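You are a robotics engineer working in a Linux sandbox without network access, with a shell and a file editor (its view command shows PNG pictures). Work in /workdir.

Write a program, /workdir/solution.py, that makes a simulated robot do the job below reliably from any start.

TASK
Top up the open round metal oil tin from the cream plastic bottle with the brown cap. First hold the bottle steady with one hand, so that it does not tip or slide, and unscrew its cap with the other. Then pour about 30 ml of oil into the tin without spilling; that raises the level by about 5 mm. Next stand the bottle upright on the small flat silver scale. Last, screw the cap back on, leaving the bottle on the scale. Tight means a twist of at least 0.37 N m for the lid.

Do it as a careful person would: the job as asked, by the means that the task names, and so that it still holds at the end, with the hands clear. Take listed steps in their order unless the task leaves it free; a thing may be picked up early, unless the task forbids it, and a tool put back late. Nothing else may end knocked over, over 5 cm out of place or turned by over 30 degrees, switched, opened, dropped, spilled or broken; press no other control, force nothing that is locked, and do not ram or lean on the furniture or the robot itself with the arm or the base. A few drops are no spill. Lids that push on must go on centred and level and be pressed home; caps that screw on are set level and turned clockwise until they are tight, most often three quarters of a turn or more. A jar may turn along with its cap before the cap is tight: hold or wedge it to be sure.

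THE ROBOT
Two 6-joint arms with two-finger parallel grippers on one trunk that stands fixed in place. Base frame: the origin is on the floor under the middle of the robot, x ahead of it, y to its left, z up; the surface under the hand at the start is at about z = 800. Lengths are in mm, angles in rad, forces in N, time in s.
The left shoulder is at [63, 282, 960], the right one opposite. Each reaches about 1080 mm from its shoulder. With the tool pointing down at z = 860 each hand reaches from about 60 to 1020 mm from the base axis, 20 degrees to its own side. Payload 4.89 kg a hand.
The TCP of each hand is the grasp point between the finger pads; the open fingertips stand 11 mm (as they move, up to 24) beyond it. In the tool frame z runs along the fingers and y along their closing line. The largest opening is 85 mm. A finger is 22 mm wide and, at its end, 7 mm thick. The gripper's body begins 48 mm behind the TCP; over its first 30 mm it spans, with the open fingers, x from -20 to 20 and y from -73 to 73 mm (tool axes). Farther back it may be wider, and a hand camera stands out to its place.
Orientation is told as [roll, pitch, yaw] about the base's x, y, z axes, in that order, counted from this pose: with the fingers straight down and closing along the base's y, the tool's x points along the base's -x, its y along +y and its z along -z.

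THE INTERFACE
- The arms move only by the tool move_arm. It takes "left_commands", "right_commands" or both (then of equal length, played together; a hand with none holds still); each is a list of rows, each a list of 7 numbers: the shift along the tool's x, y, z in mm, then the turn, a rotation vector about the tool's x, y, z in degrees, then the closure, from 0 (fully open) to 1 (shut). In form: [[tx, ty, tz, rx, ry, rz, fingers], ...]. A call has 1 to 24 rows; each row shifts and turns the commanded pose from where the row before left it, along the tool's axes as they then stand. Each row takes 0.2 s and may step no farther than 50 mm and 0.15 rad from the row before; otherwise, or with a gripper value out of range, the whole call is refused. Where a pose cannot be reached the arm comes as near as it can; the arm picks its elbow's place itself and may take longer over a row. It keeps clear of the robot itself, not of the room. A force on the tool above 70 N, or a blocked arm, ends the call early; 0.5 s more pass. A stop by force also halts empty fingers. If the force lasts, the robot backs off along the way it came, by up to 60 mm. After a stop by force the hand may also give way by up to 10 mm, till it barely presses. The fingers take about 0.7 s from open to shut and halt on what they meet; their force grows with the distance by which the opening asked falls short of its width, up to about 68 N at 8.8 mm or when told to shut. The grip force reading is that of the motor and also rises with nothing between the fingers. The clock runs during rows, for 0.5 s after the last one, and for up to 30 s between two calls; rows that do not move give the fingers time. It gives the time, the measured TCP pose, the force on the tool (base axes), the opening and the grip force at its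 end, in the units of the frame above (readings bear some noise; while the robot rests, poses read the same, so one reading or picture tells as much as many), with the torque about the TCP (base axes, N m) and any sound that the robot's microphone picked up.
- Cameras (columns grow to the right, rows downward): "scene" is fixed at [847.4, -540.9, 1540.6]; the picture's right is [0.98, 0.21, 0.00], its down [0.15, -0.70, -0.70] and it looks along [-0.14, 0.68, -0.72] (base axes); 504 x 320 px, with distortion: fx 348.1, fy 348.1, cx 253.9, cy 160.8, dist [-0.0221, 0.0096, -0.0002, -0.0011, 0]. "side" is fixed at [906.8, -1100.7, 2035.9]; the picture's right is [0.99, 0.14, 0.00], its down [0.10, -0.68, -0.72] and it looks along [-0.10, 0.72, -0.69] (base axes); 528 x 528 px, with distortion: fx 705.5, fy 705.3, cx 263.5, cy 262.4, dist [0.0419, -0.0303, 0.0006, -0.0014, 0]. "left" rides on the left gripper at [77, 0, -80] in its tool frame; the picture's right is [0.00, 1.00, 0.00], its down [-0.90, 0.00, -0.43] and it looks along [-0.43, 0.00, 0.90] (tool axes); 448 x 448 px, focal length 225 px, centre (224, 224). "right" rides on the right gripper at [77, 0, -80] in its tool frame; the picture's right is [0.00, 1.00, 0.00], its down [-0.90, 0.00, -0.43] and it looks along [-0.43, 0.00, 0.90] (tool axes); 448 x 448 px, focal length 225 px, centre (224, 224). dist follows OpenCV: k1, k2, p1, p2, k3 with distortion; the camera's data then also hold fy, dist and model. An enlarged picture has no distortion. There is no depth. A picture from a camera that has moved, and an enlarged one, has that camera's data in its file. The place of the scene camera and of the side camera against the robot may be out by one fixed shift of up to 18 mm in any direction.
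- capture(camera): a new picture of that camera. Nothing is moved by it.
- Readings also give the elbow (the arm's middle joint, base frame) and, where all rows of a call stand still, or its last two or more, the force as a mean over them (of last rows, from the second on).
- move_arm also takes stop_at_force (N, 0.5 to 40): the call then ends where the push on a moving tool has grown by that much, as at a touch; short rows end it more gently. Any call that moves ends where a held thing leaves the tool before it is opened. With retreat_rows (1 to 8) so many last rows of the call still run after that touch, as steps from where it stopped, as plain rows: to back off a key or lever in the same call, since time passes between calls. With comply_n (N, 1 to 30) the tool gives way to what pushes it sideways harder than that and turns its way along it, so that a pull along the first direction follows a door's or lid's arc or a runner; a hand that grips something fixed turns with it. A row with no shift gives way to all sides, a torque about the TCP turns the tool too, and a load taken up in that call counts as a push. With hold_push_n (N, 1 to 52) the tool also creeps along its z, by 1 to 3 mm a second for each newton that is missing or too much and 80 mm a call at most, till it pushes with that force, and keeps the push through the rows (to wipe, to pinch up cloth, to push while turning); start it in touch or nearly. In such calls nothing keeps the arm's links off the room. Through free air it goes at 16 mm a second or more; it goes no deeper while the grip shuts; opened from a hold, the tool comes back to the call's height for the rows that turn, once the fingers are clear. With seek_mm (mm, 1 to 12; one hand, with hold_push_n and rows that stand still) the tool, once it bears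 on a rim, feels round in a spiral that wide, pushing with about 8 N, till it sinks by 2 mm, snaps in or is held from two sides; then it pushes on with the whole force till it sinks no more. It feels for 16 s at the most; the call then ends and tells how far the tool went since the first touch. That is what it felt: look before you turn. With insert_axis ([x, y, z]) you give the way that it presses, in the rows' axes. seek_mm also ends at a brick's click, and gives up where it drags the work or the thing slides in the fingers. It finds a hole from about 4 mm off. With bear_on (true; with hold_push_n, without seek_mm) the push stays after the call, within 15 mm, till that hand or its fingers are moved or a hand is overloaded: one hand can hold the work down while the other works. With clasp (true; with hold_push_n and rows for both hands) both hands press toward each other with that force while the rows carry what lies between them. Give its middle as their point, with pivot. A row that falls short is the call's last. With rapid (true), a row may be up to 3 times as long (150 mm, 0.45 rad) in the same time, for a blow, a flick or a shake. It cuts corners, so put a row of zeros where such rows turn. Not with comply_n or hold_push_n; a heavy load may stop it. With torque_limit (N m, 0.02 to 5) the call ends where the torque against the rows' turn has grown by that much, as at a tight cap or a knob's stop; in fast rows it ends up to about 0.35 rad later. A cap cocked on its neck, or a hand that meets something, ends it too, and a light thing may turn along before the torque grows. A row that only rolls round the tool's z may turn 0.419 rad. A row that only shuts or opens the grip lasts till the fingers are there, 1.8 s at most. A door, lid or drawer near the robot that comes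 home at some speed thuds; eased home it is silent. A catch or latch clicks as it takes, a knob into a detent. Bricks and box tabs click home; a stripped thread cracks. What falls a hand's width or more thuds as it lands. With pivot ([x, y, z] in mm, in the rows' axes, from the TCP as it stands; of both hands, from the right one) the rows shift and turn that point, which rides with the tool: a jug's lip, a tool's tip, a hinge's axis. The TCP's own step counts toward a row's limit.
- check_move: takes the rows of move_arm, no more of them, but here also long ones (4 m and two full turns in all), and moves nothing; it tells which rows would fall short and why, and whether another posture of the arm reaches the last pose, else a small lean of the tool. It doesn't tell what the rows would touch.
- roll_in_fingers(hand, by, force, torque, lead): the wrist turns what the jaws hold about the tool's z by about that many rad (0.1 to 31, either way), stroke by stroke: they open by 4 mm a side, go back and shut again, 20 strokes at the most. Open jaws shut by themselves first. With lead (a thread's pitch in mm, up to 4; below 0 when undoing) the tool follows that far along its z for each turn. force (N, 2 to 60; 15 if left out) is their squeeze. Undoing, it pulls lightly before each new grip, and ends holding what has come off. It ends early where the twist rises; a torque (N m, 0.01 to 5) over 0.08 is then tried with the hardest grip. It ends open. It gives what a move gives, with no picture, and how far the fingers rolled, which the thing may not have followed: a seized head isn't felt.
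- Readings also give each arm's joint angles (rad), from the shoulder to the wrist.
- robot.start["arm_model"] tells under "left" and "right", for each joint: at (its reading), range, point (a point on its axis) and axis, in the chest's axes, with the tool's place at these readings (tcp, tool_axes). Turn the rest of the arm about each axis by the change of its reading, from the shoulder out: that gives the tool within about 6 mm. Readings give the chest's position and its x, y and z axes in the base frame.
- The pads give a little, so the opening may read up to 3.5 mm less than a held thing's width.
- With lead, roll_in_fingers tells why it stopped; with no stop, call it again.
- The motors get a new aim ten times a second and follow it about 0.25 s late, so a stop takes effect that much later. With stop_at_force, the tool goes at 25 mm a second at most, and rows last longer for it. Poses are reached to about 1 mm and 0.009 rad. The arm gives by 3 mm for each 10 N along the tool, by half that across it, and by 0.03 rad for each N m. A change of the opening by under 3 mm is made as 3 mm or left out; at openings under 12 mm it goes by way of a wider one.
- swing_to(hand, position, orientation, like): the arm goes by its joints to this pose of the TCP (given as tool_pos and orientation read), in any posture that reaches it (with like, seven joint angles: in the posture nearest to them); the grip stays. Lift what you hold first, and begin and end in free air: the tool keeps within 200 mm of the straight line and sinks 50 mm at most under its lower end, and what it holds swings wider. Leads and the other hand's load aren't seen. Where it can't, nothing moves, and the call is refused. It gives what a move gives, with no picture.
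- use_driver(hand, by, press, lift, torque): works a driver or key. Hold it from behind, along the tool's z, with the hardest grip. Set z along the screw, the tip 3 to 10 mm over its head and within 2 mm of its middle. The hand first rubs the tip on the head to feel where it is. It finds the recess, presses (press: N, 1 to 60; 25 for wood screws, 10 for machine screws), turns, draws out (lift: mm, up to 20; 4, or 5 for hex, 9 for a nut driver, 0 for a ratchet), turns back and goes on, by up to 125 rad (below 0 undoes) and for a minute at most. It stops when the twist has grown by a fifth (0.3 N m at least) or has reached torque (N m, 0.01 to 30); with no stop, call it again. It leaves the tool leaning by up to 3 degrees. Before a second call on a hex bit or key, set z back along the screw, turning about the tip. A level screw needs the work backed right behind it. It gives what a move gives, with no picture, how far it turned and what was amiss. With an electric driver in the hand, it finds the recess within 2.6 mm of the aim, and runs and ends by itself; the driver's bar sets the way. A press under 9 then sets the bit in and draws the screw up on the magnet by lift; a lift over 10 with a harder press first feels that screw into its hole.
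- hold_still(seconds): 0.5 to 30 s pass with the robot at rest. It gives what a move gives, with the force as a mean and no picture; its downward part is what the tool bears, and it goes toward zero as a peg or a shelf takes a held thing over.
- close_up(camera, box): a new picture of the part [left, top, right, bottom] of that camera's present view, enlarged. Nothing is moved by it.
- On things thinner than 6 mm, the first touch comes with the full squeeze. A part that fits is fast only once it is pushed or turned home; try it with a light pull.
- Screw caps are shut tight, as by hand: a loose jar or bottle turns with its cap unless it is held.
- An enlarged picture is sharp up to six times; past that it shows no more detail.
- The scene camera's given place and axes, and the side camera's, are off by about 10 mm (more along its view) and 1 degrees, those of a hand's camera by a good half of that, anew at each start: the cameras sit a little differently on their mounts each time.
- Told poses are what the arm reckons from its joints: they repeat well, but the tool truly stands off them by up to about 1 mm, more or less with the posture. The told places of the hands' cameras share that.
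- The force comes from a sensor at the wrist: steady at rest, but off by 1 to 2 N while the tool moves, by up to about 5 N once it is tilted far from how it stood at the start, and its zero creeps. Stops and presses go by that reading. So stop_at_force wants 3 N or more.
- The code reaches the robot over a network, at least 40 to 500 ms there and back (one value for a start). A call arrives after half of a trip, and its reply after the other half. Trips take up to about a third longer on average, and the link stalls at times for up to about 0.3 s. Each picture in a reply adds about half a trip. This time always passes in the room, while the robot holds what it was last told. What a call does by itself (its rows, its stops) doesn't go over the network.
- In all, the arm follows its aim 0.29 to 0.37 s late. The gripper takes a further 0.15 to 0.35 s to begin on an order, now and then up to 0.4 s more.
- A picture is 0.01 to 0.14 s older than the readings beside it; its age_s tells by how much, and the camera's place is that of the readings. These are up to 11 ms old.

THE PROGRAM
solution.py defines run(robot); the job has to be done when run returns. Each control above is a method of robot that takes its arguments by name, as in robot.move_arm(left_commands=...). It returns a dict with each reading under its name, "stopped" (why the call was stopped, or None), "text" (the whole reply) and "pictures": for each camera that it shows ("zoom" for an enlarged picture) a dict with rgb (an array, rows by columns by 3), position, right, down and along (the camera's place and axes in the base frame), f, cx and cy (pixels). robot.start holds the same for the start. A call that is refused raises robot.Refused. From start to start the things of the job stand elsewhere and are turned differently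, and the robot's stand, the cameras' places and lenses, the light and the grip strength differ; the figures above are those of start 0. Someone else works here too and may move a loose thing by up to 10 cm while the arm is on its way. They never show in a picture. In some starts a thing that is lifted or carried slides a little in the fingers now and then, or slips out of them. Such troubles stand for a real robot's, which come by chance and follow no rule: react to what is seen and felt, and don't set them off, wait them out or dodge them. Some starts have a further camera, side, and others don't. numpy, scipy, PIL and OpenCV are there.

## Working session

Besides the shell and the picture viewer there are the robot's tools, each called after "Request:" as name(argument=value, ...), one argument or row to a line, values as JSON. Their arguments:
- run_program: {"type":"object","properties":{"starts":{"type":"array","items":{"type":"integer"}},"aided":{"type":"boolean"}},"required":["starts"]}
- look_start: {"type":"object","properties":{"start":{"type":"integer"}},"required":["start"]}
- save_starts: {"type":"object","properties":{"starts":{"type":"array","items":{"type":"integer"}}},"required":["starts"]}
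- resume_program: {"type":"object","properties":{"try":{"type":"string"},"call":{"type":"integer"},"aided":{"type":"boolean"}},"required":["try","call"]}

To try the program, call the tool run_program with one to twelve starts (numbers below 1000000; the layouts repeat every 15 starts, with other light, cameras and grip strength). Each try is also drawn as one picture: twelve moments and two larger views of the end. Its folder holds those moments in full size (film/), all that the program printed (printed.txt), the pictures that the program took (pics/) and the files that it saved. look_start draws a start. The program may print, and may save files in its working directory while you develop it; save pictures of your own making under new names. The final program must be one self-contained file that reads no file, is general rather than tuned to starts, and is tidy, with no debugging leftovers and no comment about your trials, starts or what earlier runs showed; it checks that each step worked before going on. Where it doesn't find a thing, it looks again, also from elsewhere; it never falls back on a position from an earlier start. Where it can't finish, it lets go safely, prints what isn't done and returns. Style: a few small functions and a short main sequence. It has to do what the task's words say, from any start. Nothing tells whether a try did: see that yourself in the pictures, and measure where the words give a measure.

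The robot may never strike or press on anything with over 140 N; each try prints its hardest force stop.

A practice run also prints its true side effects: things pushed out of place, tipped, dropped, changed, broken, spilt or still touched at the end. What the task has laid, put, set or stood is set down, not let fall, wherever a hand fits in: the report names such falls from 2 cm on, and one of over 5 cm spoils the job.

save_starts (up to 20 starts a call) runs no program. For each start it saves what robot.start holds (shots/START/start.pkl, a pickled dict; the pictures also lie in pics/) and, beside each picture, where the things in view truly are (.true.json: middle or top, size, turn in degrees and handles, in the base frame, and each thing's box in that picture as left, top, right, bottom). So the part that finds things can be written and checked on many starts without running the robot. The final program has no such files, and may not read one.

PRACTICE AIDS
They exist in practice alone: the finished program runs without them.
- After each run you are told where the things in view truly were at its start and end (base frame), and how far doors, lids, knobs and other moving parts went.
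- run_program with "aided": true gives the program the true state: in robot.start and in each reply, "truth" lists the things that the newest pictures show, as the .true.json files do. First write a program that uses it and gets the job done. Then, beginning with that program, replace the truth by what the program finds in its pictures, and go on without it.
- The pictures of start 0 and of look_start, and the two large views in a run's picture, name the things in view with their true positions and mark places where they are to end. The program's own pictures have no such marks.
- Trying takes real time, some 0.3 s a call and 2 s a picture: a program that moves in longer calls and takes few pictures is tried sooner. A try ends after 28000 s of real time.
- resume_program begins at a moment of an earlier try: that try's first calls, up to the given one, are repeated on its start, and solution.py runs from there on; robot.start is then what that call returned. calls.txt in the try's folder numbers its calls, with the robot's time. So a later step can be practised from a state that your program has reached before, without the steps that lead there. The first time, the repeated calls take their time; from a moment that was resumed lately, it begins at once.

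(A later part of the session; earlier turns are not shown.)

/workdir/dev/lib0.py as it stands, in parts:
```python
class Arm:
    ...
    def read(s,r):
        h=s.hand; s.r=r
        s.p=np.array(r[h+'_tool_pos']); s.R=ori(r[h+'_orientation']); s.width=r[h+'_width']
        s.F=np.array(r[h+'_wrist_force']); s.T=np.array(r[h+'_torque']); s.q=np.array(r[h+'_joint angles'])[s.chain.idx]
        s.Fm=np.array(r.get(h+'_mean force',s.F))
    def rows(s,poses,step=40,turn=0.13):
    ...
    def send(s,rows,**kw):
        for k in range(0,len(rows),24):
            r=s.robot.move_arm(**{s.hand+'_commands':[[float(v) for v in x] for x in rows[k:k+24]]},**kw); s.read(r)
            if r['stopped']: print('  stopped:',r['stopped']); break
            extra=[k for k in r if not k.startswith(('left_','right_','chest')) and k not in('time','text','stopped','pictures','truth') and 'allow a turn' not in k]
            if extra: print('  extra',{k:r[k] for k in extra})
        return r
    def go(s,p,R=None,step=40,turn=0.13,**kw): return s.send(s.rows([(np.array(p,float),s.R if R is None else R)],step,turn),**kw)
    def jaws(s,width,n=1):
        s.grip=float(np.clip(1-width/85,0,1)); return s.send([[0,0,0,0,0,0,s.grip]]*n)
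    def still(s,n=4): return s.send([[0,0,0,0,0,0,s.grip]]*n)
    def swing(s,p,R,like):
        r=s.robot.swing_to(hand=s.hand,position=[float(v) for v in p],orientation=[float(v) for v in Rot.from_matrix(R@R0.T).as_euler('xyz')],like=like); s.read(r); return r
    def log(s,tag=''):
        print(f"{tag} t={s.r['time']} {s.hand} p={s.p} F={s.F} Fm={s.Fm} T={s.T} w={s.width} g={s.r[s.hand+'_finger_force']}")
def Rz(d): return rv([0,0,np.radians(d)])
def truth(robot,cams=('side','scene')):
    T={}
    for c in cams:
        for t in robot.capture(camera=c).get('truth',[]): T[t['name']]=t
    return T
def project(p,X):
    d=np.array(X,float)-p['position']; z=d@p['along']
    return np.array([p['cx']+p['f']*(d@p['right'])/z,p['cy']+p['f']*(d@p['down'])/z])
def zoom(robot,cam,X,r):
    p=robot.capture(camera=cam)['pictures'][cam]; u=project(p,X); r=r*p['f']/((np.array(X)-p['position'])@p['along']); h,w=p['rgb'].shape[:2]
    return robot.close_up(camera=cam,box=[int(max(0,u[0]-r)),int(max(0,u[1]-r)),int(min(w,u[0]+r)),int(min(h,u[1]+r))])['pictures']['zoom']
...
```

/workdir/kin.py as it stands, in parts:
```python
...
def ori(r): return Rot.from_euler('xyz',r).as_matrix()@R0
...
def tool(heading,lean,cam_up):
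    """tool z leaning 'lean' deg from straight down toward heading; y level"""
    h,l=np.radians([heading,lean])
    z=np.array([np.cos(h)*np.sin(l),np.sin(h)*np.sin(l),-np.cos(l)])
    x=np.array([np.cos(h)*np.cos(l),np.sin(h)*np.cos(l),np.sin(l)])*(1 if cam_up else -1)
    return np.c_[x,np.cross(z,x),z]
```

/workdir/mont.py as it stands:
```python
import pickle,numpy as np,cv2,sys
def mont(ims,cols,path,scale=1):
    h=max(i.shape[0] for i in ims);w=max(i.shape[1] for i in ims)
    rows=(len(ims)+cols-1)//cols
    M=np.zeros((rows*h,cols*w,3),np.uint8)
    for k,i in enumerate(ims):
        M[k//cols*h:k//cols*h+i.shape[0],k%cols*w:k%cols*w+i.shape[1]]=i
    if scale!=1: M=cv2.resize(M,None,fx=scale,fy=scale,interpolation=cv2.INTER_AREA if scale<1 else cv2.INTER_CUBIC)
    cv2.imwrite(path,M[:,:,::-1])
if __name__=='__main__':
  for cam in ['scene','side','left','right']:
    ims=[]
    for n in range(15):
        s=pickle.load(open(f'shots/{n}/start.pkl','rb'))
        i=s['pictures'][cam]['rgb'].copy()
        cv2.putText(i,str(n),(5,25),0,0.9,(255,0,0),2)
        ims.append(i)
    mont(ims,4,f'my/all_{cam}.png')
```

View /workdir/my/a.png

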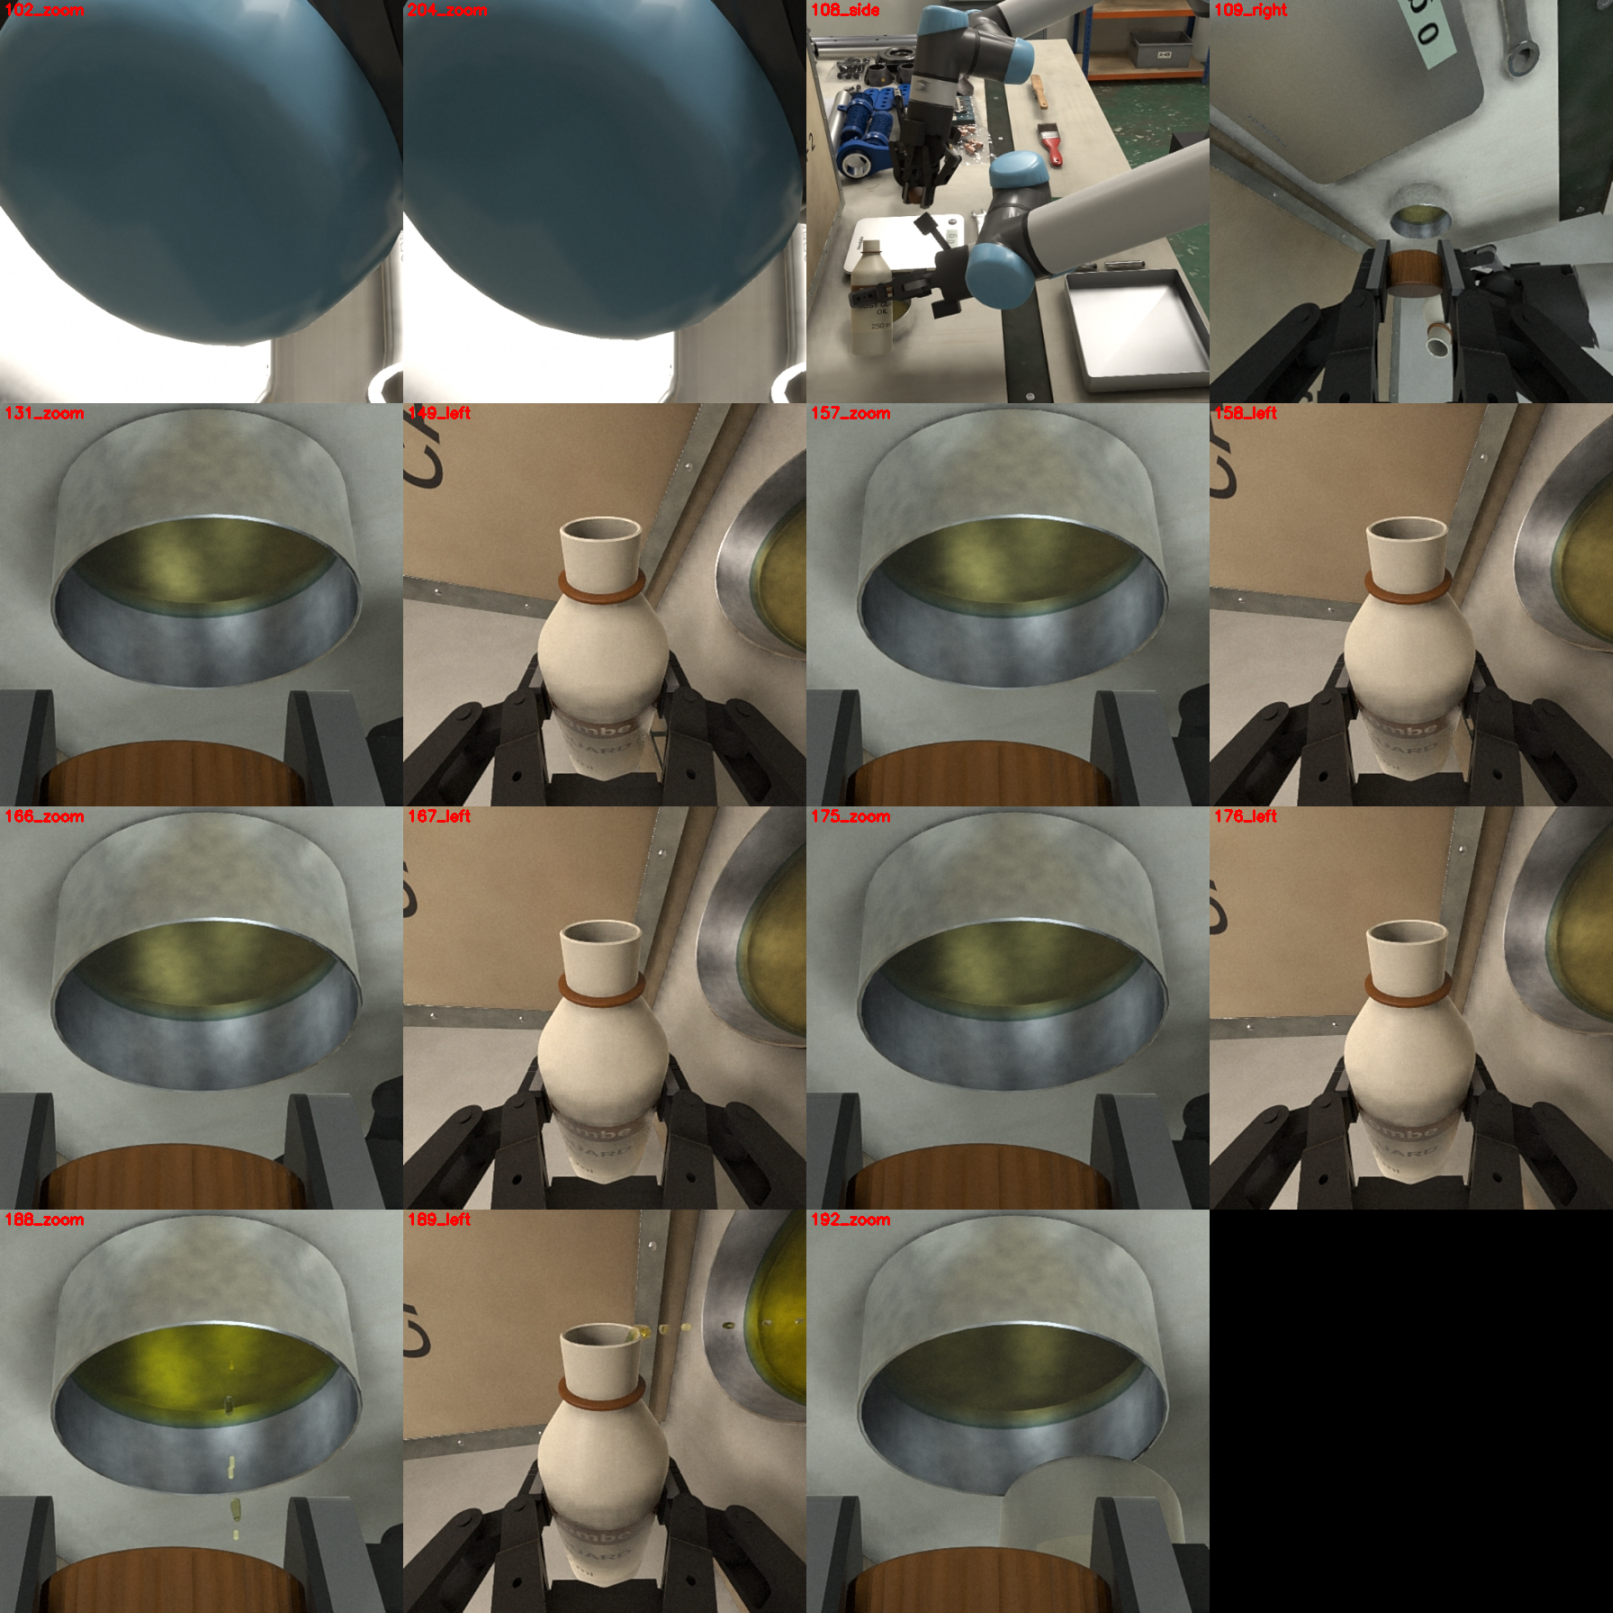

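```bash
cd /workdir; cat > dev/ex4.py <<'E'
def run(robot):
    L,R=Arm(robot,'left'),Arm(robot,'right')
    c=np.array([713,150,990.]); off=R.R.T@(c-R.p); print(off)
    Q=R.R.copy()
    def lid(): 
        t=truth(robot,('right',)); l=t.get('lid',{}); b=t.get('bottle of rust guard oil',{}); return l.get('centre'),l.get('yaw'),l.get('tilt'),b.get('centre'),b.get('yaw')
    R.still(); R.log('free'); 
    for dx in (3.5,2,0):
        R.go(np.array([713+dx,150,972])-Q@off,Q); R.still(); R.log(f'over {dx}')
        R.go(R.p+[0,0,-20],Q,step=2,stop_at_force=4); R.still(); R.log('touch'); print(lid())
        if dx==2:
            R.still(8); R.log('still'); R.send([[*(R.R.T@[0,0,-1]),0,0,0,1]]+[[0,0,0,0,0,0,1]]*3); R.log('-1');R.send([[*(R.R.T@[0,0,-1]),0,0,0,1]]+[[0,0,0,0,0,0,1]]*3); R.log('-1'); R.still(8); R.log('still'); print(lid())
        if dx: R.go(R.p+[0,0,20],Q)
    c=np.array([713,150,956.])
    for k in range(8):
        p0,Q0=R.p.copy(),R.R.copy()
        for j in range(1,4):
            poses=[(c+Rz(-a)@(p0-c)-[0,0,a/72],Rz(-a)@Q0) for a in np.arange(1,11)*2+20*(j-1)]
            r=R.send(R.rows(poses),torque_limit=0.5); R.still(); R.log(f'turn {k} {j}'); L.read(R.r); print('    L',L.Fm,L.T)
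            if r['stopped']: break
        print(lid())
        if r['stopped']: break
        R.jaws(44); p1,Q1=R.p.copy(),R.R.copy()
        R.send(R.rows([(c+Rz(a)@(p1-c),Rz(a)@Q1) for a in np.arange(1,11)*6])); R.jaws(0); R.still(); R.log('regrip')
    for j in range(4):
        R.send(R.rows([(c+Rz(-1)@(R.p-c),Rz(-1)@R.R)])); R.still(); R.log('more');L.read(R.r); print('    L',L.Fm,L.T); print(lid())
    zoom(robot,'left',c,35)
    R.jaws(44); R.go(R.p+[0,0,60]); zoom(robot,'left',c,35)
E
cat kin.py dev/lib0.py dev/ex4.py > solution.py
```

```text
(no output)
```

Request:
resume_program(
  try="runs/004_start9",
  call=65,
  aided=true,
)

```text
start 9: the program ran to its end; ended at 263 s after 88 calls; force stops 0; side effects: oil bottle is still touched; picture: runs/006_start9/film.png
truly, at the start (base frame, mm): bottle of rust guard oil middle [713.0, 150.0, 879.0], turned -159.0 degrees; open oil tin middle [853.0, 94.0, 820.0], turned 141.0 degrees; small parts scale pan top [853.0, -100.0, 818.0], turned -90.0 degrees; lid middle [713.0, 150.0, 953.0], turned -159.0 degrees; cleaning sponge middle [540.0, -180.0, 816.0]; spanner middle [693.0, -120.0, 804.0], turned -89.0 degrees; small parts scale tare button middle [749.0, -155.0, 819.0], slid to -0.0 (shut 0.0, open 2.0); round boring tool bit middle [517.0, -15.0, 806.0], turned -90.0 degrees; steel parts tray middle [450.0, 145.0, 817.0], turned -90.0 degrees; round boring tool bit middle [427.0, -15.0, 806.0], turned -90.0 degrees; oiling brush middle [500.0, -500.0, 808.0], turned -90.0 degrees; nozzle of the short torch neck middle [710.0, -483.0, 809.0], turned -148.0 degrees; small parts scale middle [835.0, -100.0, 809.0], turned -90.0 degrees
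truly, at the end (base frame, mm): bottle of rust guard oil middle [713.0, 150.0, 879.0], turned -160.0 degrees; open oil tin middle [853.0, 94.0, 820.0], turned 141.0 degrees; small parts scale pan top [853.0, -100.0, 818.0], turned -90.0 degrees; lid middle [713.0, 150.0, 954.0], turned -119.0 degrees; round boring tool bit middle [517.0, -15.0, 806.0], turned -90.0 degrees; steel parts tray middle [450.0, 145.0, 817.0], turned -90.0 degrees; small parts scale middle [835.0, -100.0, 809.0], turned -90.0 degrees; spanner middle [693.0, -120.0, 804.0], turned -89.0 degrees; small parts scale tare button middle [749.0, -155.0, 819.0], slid to -0.0 (shut 0.0, open 2.0); round boring tool bit middle [427.0, -15.0, 806.0], turned -90.0 degrees; cleaning sponge middle [540.0, -180.0, 816.0]
truly, parts that move: small parts scale tare button slides from 0 (shut) to 2 (open) mm: -0 at the start, -0 to -0 on the way, -0 at the end
] [ 0.03  0.11 -0.46]
turn 2 2 t=197.3 right p=[708.1 146.5 962.5] F=[ 4.2  1.9 -1. ] Fm=[ 3.7   1.68 -0.78] T=[0.01 0.07 0.03] w=29.2 g=78.5
    L [ 2.63 -0.94 -0.07] [ 0.01  0.01 -0.45]
turn 2 3 t=202.2 right p=[707.7 148.2 962.3] F=[ 0.7  0.9 -1.7] Fm=[ 0.66  0.68 -1.47] T=[-0.01 -0.09 -0.02] w=29.2 g=78.5
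    L [ 3.95 -0.15  0.02] [ 0.    0.19 -0.43]
([713.0, 150.0, 955.0], -39.0, 0, [713.0, 150.0, 879.0], -159.0)
regrip t=211.1 right p=[711.7 144.1 963.3] F=[ 3.   1.1 -0.7] Fm=[ 2.8   1.14 -0.86] T=[-0.1   0.05  0.03] w=29.2 g=78.2
turn 3 1 t=215.9 right p=[709.8 144.9 962.8] F=[ 1.4  0.2 -1. ] Fm=[ 1.28  0.34 -0.96] T=[-0.01  0.1   0.05] w=29.2 g=78.6
    L [4.02 0.81 0.04] [-0.05  0.17 -0.46]
turn 3 2 t=220.8 right p=[708.3 146.3 962.5] F=[ 1.2 -0.4 -0.9] Fm=[ 1.07 -0.31 -1.08] T=[0.01 0.09 0.04] w=29.2 g=79.0
    L [4.64 0.99 0.13] [-0.08  0.14 -0.46]
turn 3 3 t=226.5 right p=[707.7 148.  962.6] F=[ 0.6  0.4 -1. ] Fm=[ 0.62  0.36 -1.16] T=[-0.02  0.01  0.02] w=29.2 g=78.5
    L [4.57 0.16 1.11] [-0.05  0.19 -0.41]
([714.0, 150.0, 954.0], -98.0, 0, [714.0, 150.0, 879.0], -159.0)
regrip t=236.3 right p=[712.2 143.4 963.3] F=[ 0.6  0.5 -1.2] Fm=[ 0.69  0.65 -1.23] T=[0.05 0.04 0.03] w=29.2 g=78.1
  stopped: stopped in row 10 (right hand): the torque grew by the amount asked; the commanded pose is now the measured one
turn 4 1 t=242.7 right p=[710.  144.2 962.8] F=[ 1.1  0.6 -1.1] Fm=[ 1.08  0.83 -1.46] T=[-0.02  0.1   0.12] w=29.2 g=78.9
    L [ 4.6   0.41 -0.26] [-0.03  0.1  -0.55]
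([713.0, 150.0, 954.0], -117.0, 0, [713.0, 150.0, 879.0], -160.0)
more t=246.2 right p=[709.9 144.2 962.8] F=[ 1.3  0.3 -1.2] Fm=[ 1.35  0.39 -1.44] T=[-0.02  0.13  0.33] w=29.2 g=78.6
    L [ 4.34  0.14 -0.26] [-0.04  0.16 -0.72]
([713.0, 150.0, 954.0], -118.0, 0, [713.0, 150.0, 879.0], -160.0)
more t=249.8 right p=[709.7 144.2 962.8] F=[ 1.8  0.5 -2.2] Fm=[ 1.8   0.62 -1.85] T=[0.   0.14 0.53] w=29.2 g=78.5
    L [ 4.28  0.09 -0.05] [-0.04  0.12 -0.86]
([713.0, 150.0, 954.0], -118.0, 0, [713.0, 150.0, 879.0], -161.0)
more t=253.4 right p=[709.6 144.3 962.8] F=[ 1.9  1.  -1.2] Fm=[ 1.86  1.05 -1.41] T=[-0.09  0.15  0.56] w=29.2 g=79.0
    L [ 4.26  0.1  -0.04] [-0.01  0.16 -0.93]
([713.0, 150.0, 954.0], -120.0, 0, [713.0, 150.0, 879.0], -161.0)
more t=256.9 right p=[709.4 144.4 963. ] F=[ 1.7  1.5 -1.3] Fm=[ 1.73  1.35 -1.06] T=[-0.16  0.1   0.54] w=29.2 g=78.6
    L [ 4.28  0.11 -0.01] [-0.01  0.14 -0.9 ]
([713.0, 150.0, 954.0], -120.0, 0, [713.0, 150.0, 879.0], -161.0)
```

```bash
cd /workdir; cat runs/006_start9/printed.txt | cut -c1-170 | head -60
```

```text
[-1.53 -0.29  8.43]
free t=106.3 right p=[711.8 145.2 997. ] F=[ 1.4  1.3 -1.8] Fm=[ 1.57  1.19 -1.8 ] T=[-0.04  0.14  0.07] w=29.2 g=78.9
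over 3.5 t=109.4 right p=[715.3 145.2 979.3] F=[-1.5  1.4 -0.5] Fm=[-1.61  1.46 -0.5 ] T=[0.   0.17 0.06] w=29.2 g=78.8
  stopped: stopped in row 4 (right hand): the force on the tool changed by as much as was asked; the commanded pose now lies on the row's line, as far along as the tool g
touch t=112.8 right p=[714.9 145.5 976.5] F=[ 0.9  1.4 -1.1] Fm=[ 0.92  1.38 -0.97] T=[-0.11  0.17  0.08] w=29.2 g=78.5
([716.0, 150.0, 970.0], 141.0, 0, [714.0, 150.0, 879.0], -159.0)
over 2 t=117.6 right p=[713.8 145.9 979. ] F=[ 1.5  1.3 -1.5] Fm=[ 1.56  1.16 -1.23] T=[-0.06  0.18  0.1 ] w=29.2 g=78.4
  stopped: stopped in row 6 (right hand): the force on the tool changed by as much as was asked; the commanded pose now lies on the row's line, as far along as the tool g
touch t=121.5 right p=[713.8 146.  972.8] F=[ 1.3  1.  -1.1] Fm=[ 1.15  1.18 -0.87] T=[-0.06  0.15  0.09] w=29.2 g=78.7
([715.0, 151.0, 966.0], 141.0, 0, [714.0, 150.0, 879.0], -159.0)
still t=124.7 right p=[713.8 146.  972.8] F=[ 1.   1.3 -0.9] Fm=[ 1.1   1.19 -1.  ] T=[-0.09  0.12  0.08] w=29.2 g=78.8
-1 t=126.5 right p=[713.8 146.  972.7] F=[1.1 1.4 1.5] Fm=[1.08 1.36 1.24] T=[-0.09  0.14  0.08] w=29.2 g=79.2
-1 t=128.3 right p=[713.7 145.9 972.7] F=[0.9 1.4 3.1] Fm=[1.09 1.47 3.14] T=[-0.06  0.13  0.06] w=29.2 g=78.6
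still t=130.9 right p=[713.7 145.9 972.7] F=[1.3 1.3 3.1] Fm=[1.1  1.4  3.13] T=[-0.08  0.19  0.07] w=29.2 g=78.6
([715.0, 151.0, 966.0], 141.0, 0, [714.0, 150.0, 879.0], -159.0)
over 0 t=135.7 right p=[712.5 145.8 979.1] F=[ 0.8  1.1 -1. ] Fm=[ 0.9   1.29 -1.23] T=[-0.08  0.08  0.05] w=29.2 g=78.7
  stopped: stopped in row 10 (right hand): the force on the tool changed by as much as was asked; the commanded pose now lies on the row's line, as far along as the tool 
touch t=140.6 right p=[712.7 145.3 963.3] F=[ 1.2  0.7 -0.5] Fm=[ 0.86  0.77 -0.61] T=[-0.05  0.15  0.06] w=29.2 g=78.9
([713.0, 150.0, 957.0], 141.0, 0, [714.0, 150.0, 879.0], -159.0)
turn 0 1 t=145.9 right p=[710.8 146.4 963.2] F=[ 1.7 -0.6 -1.5] Fm=[ 1.57 -0.61 -1.32] T=[-0.02  0.1   0.07] w=29.2 g=78.9
    L [ 4.34  0.62 -0.12] [-0.07  0.08 -0.36]
turn 0 2 t=150.8 right p=[709.6 147.3 962.8] F=[ 0.3  1.  -2. ] Fm=[ 0.19  0.99 -1.99] T=[-0.08 -0.08 -0.02] w=29.2 g=78.3
    L [ 4.68 -0.35 -0.04] [-0.02  0.12 -0.35]
turn 0 3 t=155.6 right p=[708.6 148.3 962.5] F=[ 0.9  1.5 -1.5] Fm=[ 1.01  1.5  -1.22] T=[-0.05 -0.09 -0.01] w=29.2 g=78.5
    L [ 4.27 -1.53 -0.23] [ 0.    0.1  -0.39]
([713.0, 150.0, 956.0], 81.0, 0, [713.0, 150.0, 879.0], -159.0)
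regrip t=164.3 right p=[712.2 144.5 963.4] F=[ 2.1  1.  -0.4] Fm=[ 2.15  0.87 -0.49] T=[-0.07  0.12  0.06] w=29.2 g=78.9
turn 1 1 t=169.1 right p=[710.5 145.1 963.2] F=[ 0.8  1.  -1.5] Fm=[ 0.74  0.95 -1.53] T=[-0.03  0.03  0.03] w=29.2 g=79.0
    L [ 4.89 -0.52 -0.05] [ 0.01  0.14 -0.38]
turn 1 2 t=173.9 right p=[709.  146.5 963. ] F=[ 0.9  0.8 -0.7] Fm=[ 1.17  0.9  -0.7 ] T=[-0.12  0.08  0.01] w=29.2 g=78.9
    L [ 4.86 -0.15  0.  ] [-0.02  0.17 -0.43]
turn 1 3 t=178.8 right p=[707.7 148.2 962.9] F=[ 1.4  1.3 -1.2] Fm=[ 1.44  1.34 -1.28] T=[-0.03 -0.08 -0.01] w=29.2 g=78.6
    L [ 3.63 -0.97 -0.06] [ 0.02  0.06 -0.33]
([713.0, 150.0, 955.0], 21.0, 0, [713.0, 150.0, 879.0], -159.0)
regrip t=187.5 right p=[711.8 144.5 963. ] F=[4.  0.5 0.4] Fm=[4.01 0.46 0.25] T=[-0.1   0.13  0.08] w=29.2 g=79.2
turn 2 1 t=192.3 right p=[710.2 144.8 962.7] F=[ 2.4  1.4 -1.1] Fm=[ 2.36  1.36 -1.05] T=[-0.04  0.07  0.05] w=29.2 g=78.7
    L [ 3.67 -0.53 -0.14] [ 0.03  0.11 -0.46]
turn 2 2 t=197.3 right p=[708.1 146.5 962.5] F=[ 4.2  1.9 -1. ] Fm=[ 3.7   1.68 -0.78] T=[0.01 0.07 0.03] w=29.2 g=78.5
    L [ 2.63 -0.94 -0.07] [ 0.01  0.01 -0.45]
turn 2 3 t=202.2 right p=[707.7 148.2 962.3] F=[ 0.7  0.9 -1.7] Fm=[ 0.66  0.68 -1.47] T=[-0.01 -0.09 -0.02] w=29.2 g=78.5
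    L [ 3.95 -0.15  0.02] [ 0.    0.19 -0.43]
([713.0, 150.0, 955.0], -39.0, 0, [713.0, 150.0, 879.0], -159.0)
regrip t=211.1 right p=[711.7 144.1 963.3] F=[ 3.   1.1 -0.7] Fm=[ 2.8   1.14 -0.86] T=[-0.1   0.05  0.03] w=29.2 g=78.2
turn 3 1 t=215.9 right p=[709.8 144.9 962.8] F=[ 1.4  0.2 -1. ] Fm=[ 1.28  0.34 -0.96] T=[-0.01  0.1   0.05] w=29.2 g=78.6
    L [4.02 0.81 0.04] [-0.05  0.17 -0.46]
turn 3 2 t=220.8 right p=[708.3 146.3 962.5] F=[ 1.2 -0.4 -0.9] Fm=[ 1.07 -0.31 -1.08] T=[0.01 0.09 0.04] w=29.2 g=79.0
    L [4.64 0.99 0.13] [-0.08  0.14 -0.46]
turn 3 3 t=226.5 right p=[707.7 148.  962.6] F=[ 0.6  0.4 -1. ] Fm=[ 0.62  0.36 -1.16] T=[-0.02  0.01  0.02] w=29.2 g=78.5
    L [4.57 0.16 1.11] [-0.05  0.19 -0.41]
([714.0, 150.0, 954.0], -98.0, 0, [714.0, 150.0, 879.0], -159.0)
regrip t=236.3 right p=[712.2 143.4 963.3] F=[ 0.6  0.5 -1.2] Fm=[ 0.69  0.65 -1.23] T=[0.05 0.04 0.03] w=29.2 g=78.1
  stopped: stopped in row 10 (right hand): the torque grew by the amount asked; the commanded pose is now the measured one
turn 4 1 t=242.7 right p=[710.  144.2 962.8] F=[ 1.1  0.6 -1.1] Fm=[ 1.08  0.83 -1.46] T=[-0.02  0.1   0.12] w=29.2 g=78.9
    L [ 4.6   0.41 -0.26] [-0.03  0.1  -0.55]
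([713.0, 150.0, 954.0], -117.0, 0, [713.0, 150.0, 879.0], -160.0)
more t=246.2 right p=[709.9 144.2 962.8] F=[ 1.3  0.3 -1.2] Fm=[ 1.35  0.39 -1.44] T=[-0.02  0.13  0.33] w=29.2 g=78.6
    L [ 4.34  0.14 -0.26] [-0.04  0.16 -0.72]
([713.0, 150.0, 954.0], -118.0, 0, [713.0, 150.0, 879.0], -160.0)
more t=249.8 right p=[709.7 144.2 962.8] F=[ 1.8  0.5 -2.2] Fm=[ 1.8   0.62 -1.85] T=[0.   0.14 0.53] w=29.2 g=78.5
    L [ 4.28  0.09 -0.05] [-0.04  0.12 -0.86]
```

```bash
cd /workdir; cat > t2.py <<'E'
from kin import *
import cv2
from mont import mont
ims=[]
for n in (0,4,7,8,13,9):
    s=pickle.load(open(f'shots/{n}/start.pkl','rb')); h='right'
    p=s['pictures'][h]; R=ori(s[h+'_orientation']); t=np.array(s[h+'_tool_pos'])
    k=2.2; x0,y0=60,230
    im=cv2.resize((255*(p['rgb'][y0:y0+150,x0:x0+328]/255.)**0.6).astype(np.uint8),None,fx=k,fy=k,interpolation=cv2.INTER_CUBIC)
    for sg in(-1,1):
        for X in [(x,sg*y,z) for x in(-11,11) for y in (42.6,49.6) for z in (11,-26.5)]:
            d=t+R@X-p['position']; z=d@p['along']; u=np.array([p['cx']+p['f']*(d@p['right'])/z,p['cy']+p['f']*(d@p['down'])/z])
            cv2.circle(im,tuple(((u-[x0,y0])*k).astype(int)),2,(255,0,0),-1)
    ims.append(im)
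mont(ims,2,'my/a.png')
E
python3 t2.py
```

```text
(no output)
```

View /workdir/my/a.png

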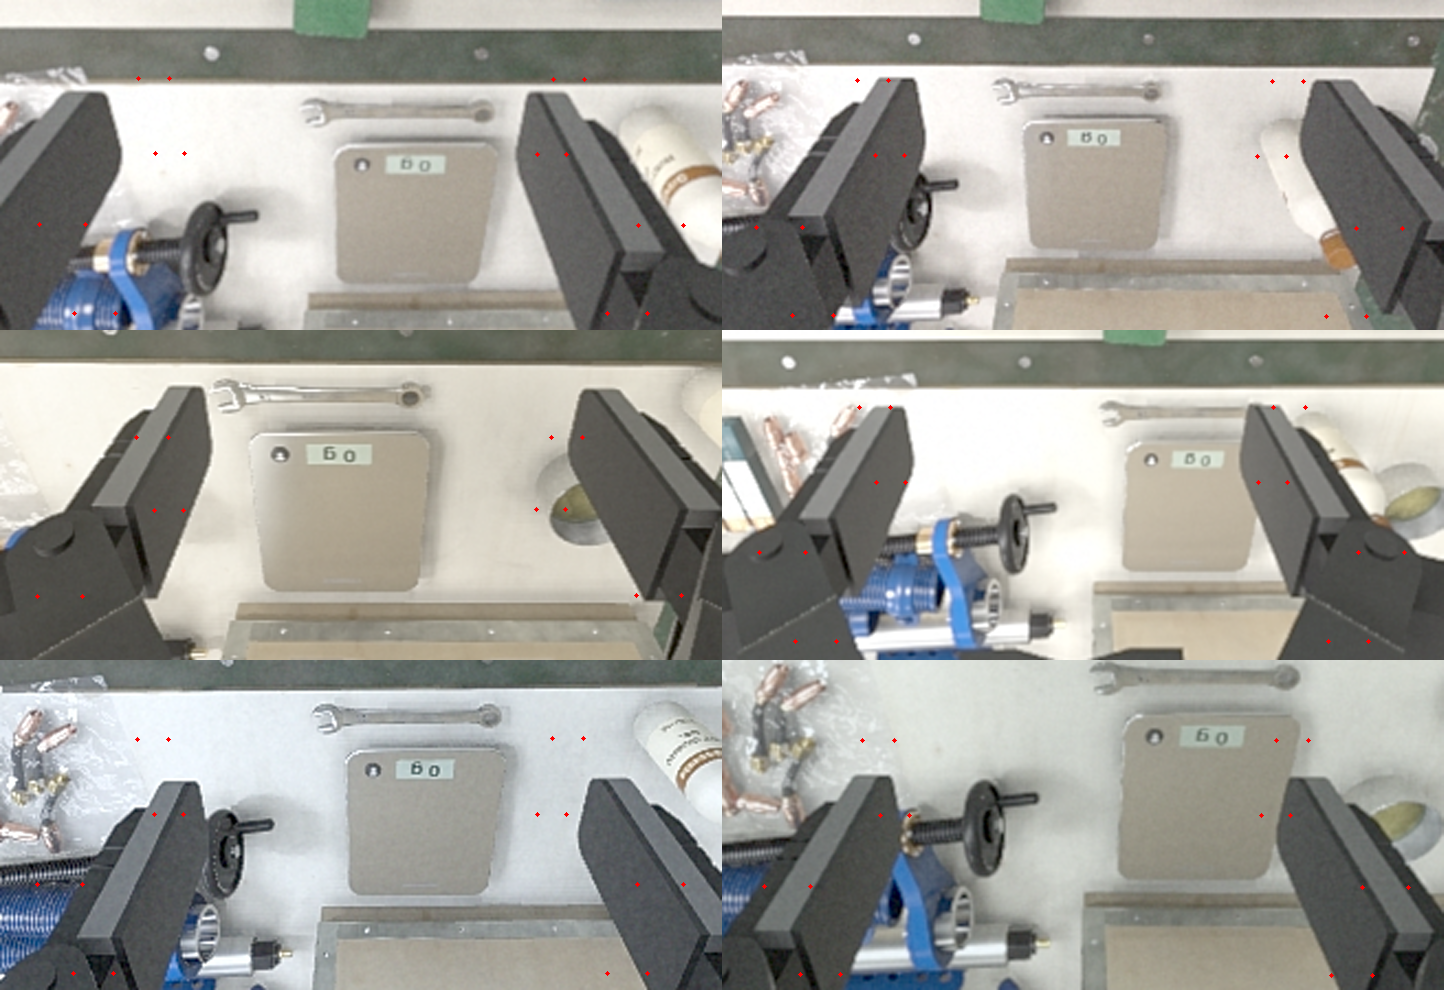

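```bash
cd /workdir; cat > dev/ex5.py <<'E'
def run(robot):
    L,R=Arm(robot,'left'),Arm(robot,'right'); D={}
    def shot(tag,A,X=None,r=None):
        if X is None:
            g=robot.capture(camera=A.hand); p=g['pictures'][A.hand]; D[tag]=dict(pic=p,p=A.p,R=A.R,truth=g['truth'],w=A.width); A.last=p
        else:
            p=A.last; u=project(p,X); r=max(38,r*p['f']/((np.array(X)-p['position'])@p['along']))
            g=robot.close_up(camera=A.hand,box=[int(max(0,u[0]-r)),int(max(0,u[1]-r)),int(min(448,u[0]+r)),int(min(448,u[1]+r))])
            D[tag]=dict(pic=g['pictures']['zoom'],p=A.p,R=A.R,truth=g['truth'],w=A.width)
        return {t['name']:t for t in g['truth']}
    for A in (L,R): D[A.hand+'0']=dict(pic=robot.start['pictures'][A.hand],p=A.p,R=A.R,truth=robot.start['truth'],w=A.width)
    T={t['name']:t for t in robot.start['truth']}
    L.swing(np.array([640,330,1100.]),tool(-60,35,True),[0.05,0.5,0,1.7,0.0,-1.1,0]); L.log('swung'); print(L.q); T.update(shot('left1',L))
    for k,(p,h,l) in enumerate([([640,-280,1100],50,25),([560,-30,1130],-10,30),([600,-200,1150],15,10)]):
        R.go(p,tool(h,l,False)); R.log('r'); T.update(shot(f'right{k+1}',R))
    for k,(p,h,l) in enumerate([([560,150,1060],5,60),([560,250,1080],-28,50)]):
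        L.go(p,tool(h,l,True)); L.log('l'); print(L.q); T.update(shot(f'left{k+2}',L))
    b=np.array(T['bottle of rust guard oil']['centre']); b[2]=800
    hl=np.degrees(np.arctan2(b[1]-420,b[0]-60)); RL=tool(hl,80,True); d=np.array([np.cos(np.radians(hl)),np.sin(np.radians(hl)),0])
    g=b+[0,0,83]; c=b+[0,0,153]
    L.send(L.rows([(g-130*d+[0,0,110],RL),(g-75*d+[0,0,20],RL)])); L.log('pre'); T.update(shot('pre',L)); shot('prez',L,c,45)
    if np.linalg.norm(T['lid']['centre']-c)<3:
        L.go(g,RL,step=20); L.log('at'); T.update(shot('at',L)); shot('atz',L,c,32)
    if np.linalg.norm(T['lid']['centre']-c)<3:
        L.jaws(0); L.log('shut'); shot('shut',L)
        Q=tool(hl+45,25,False); R.grip=1-46/85
        R.go(c+[0,0,45]-11*Q[:,2],Q); R.log('above'); shot('above',R); shot('abovez',R,c,40)
        R.go(c-11*Q[:,2],Q,step=15); R.log('down'); shot('down',R); shot('downz',R,c,35)
    pickle.dump(D,open('data.pkl','wb'))
E
cat kin.py dev/lib0.py dev/ex5.py > solution.py
```

```text
(no output)
```

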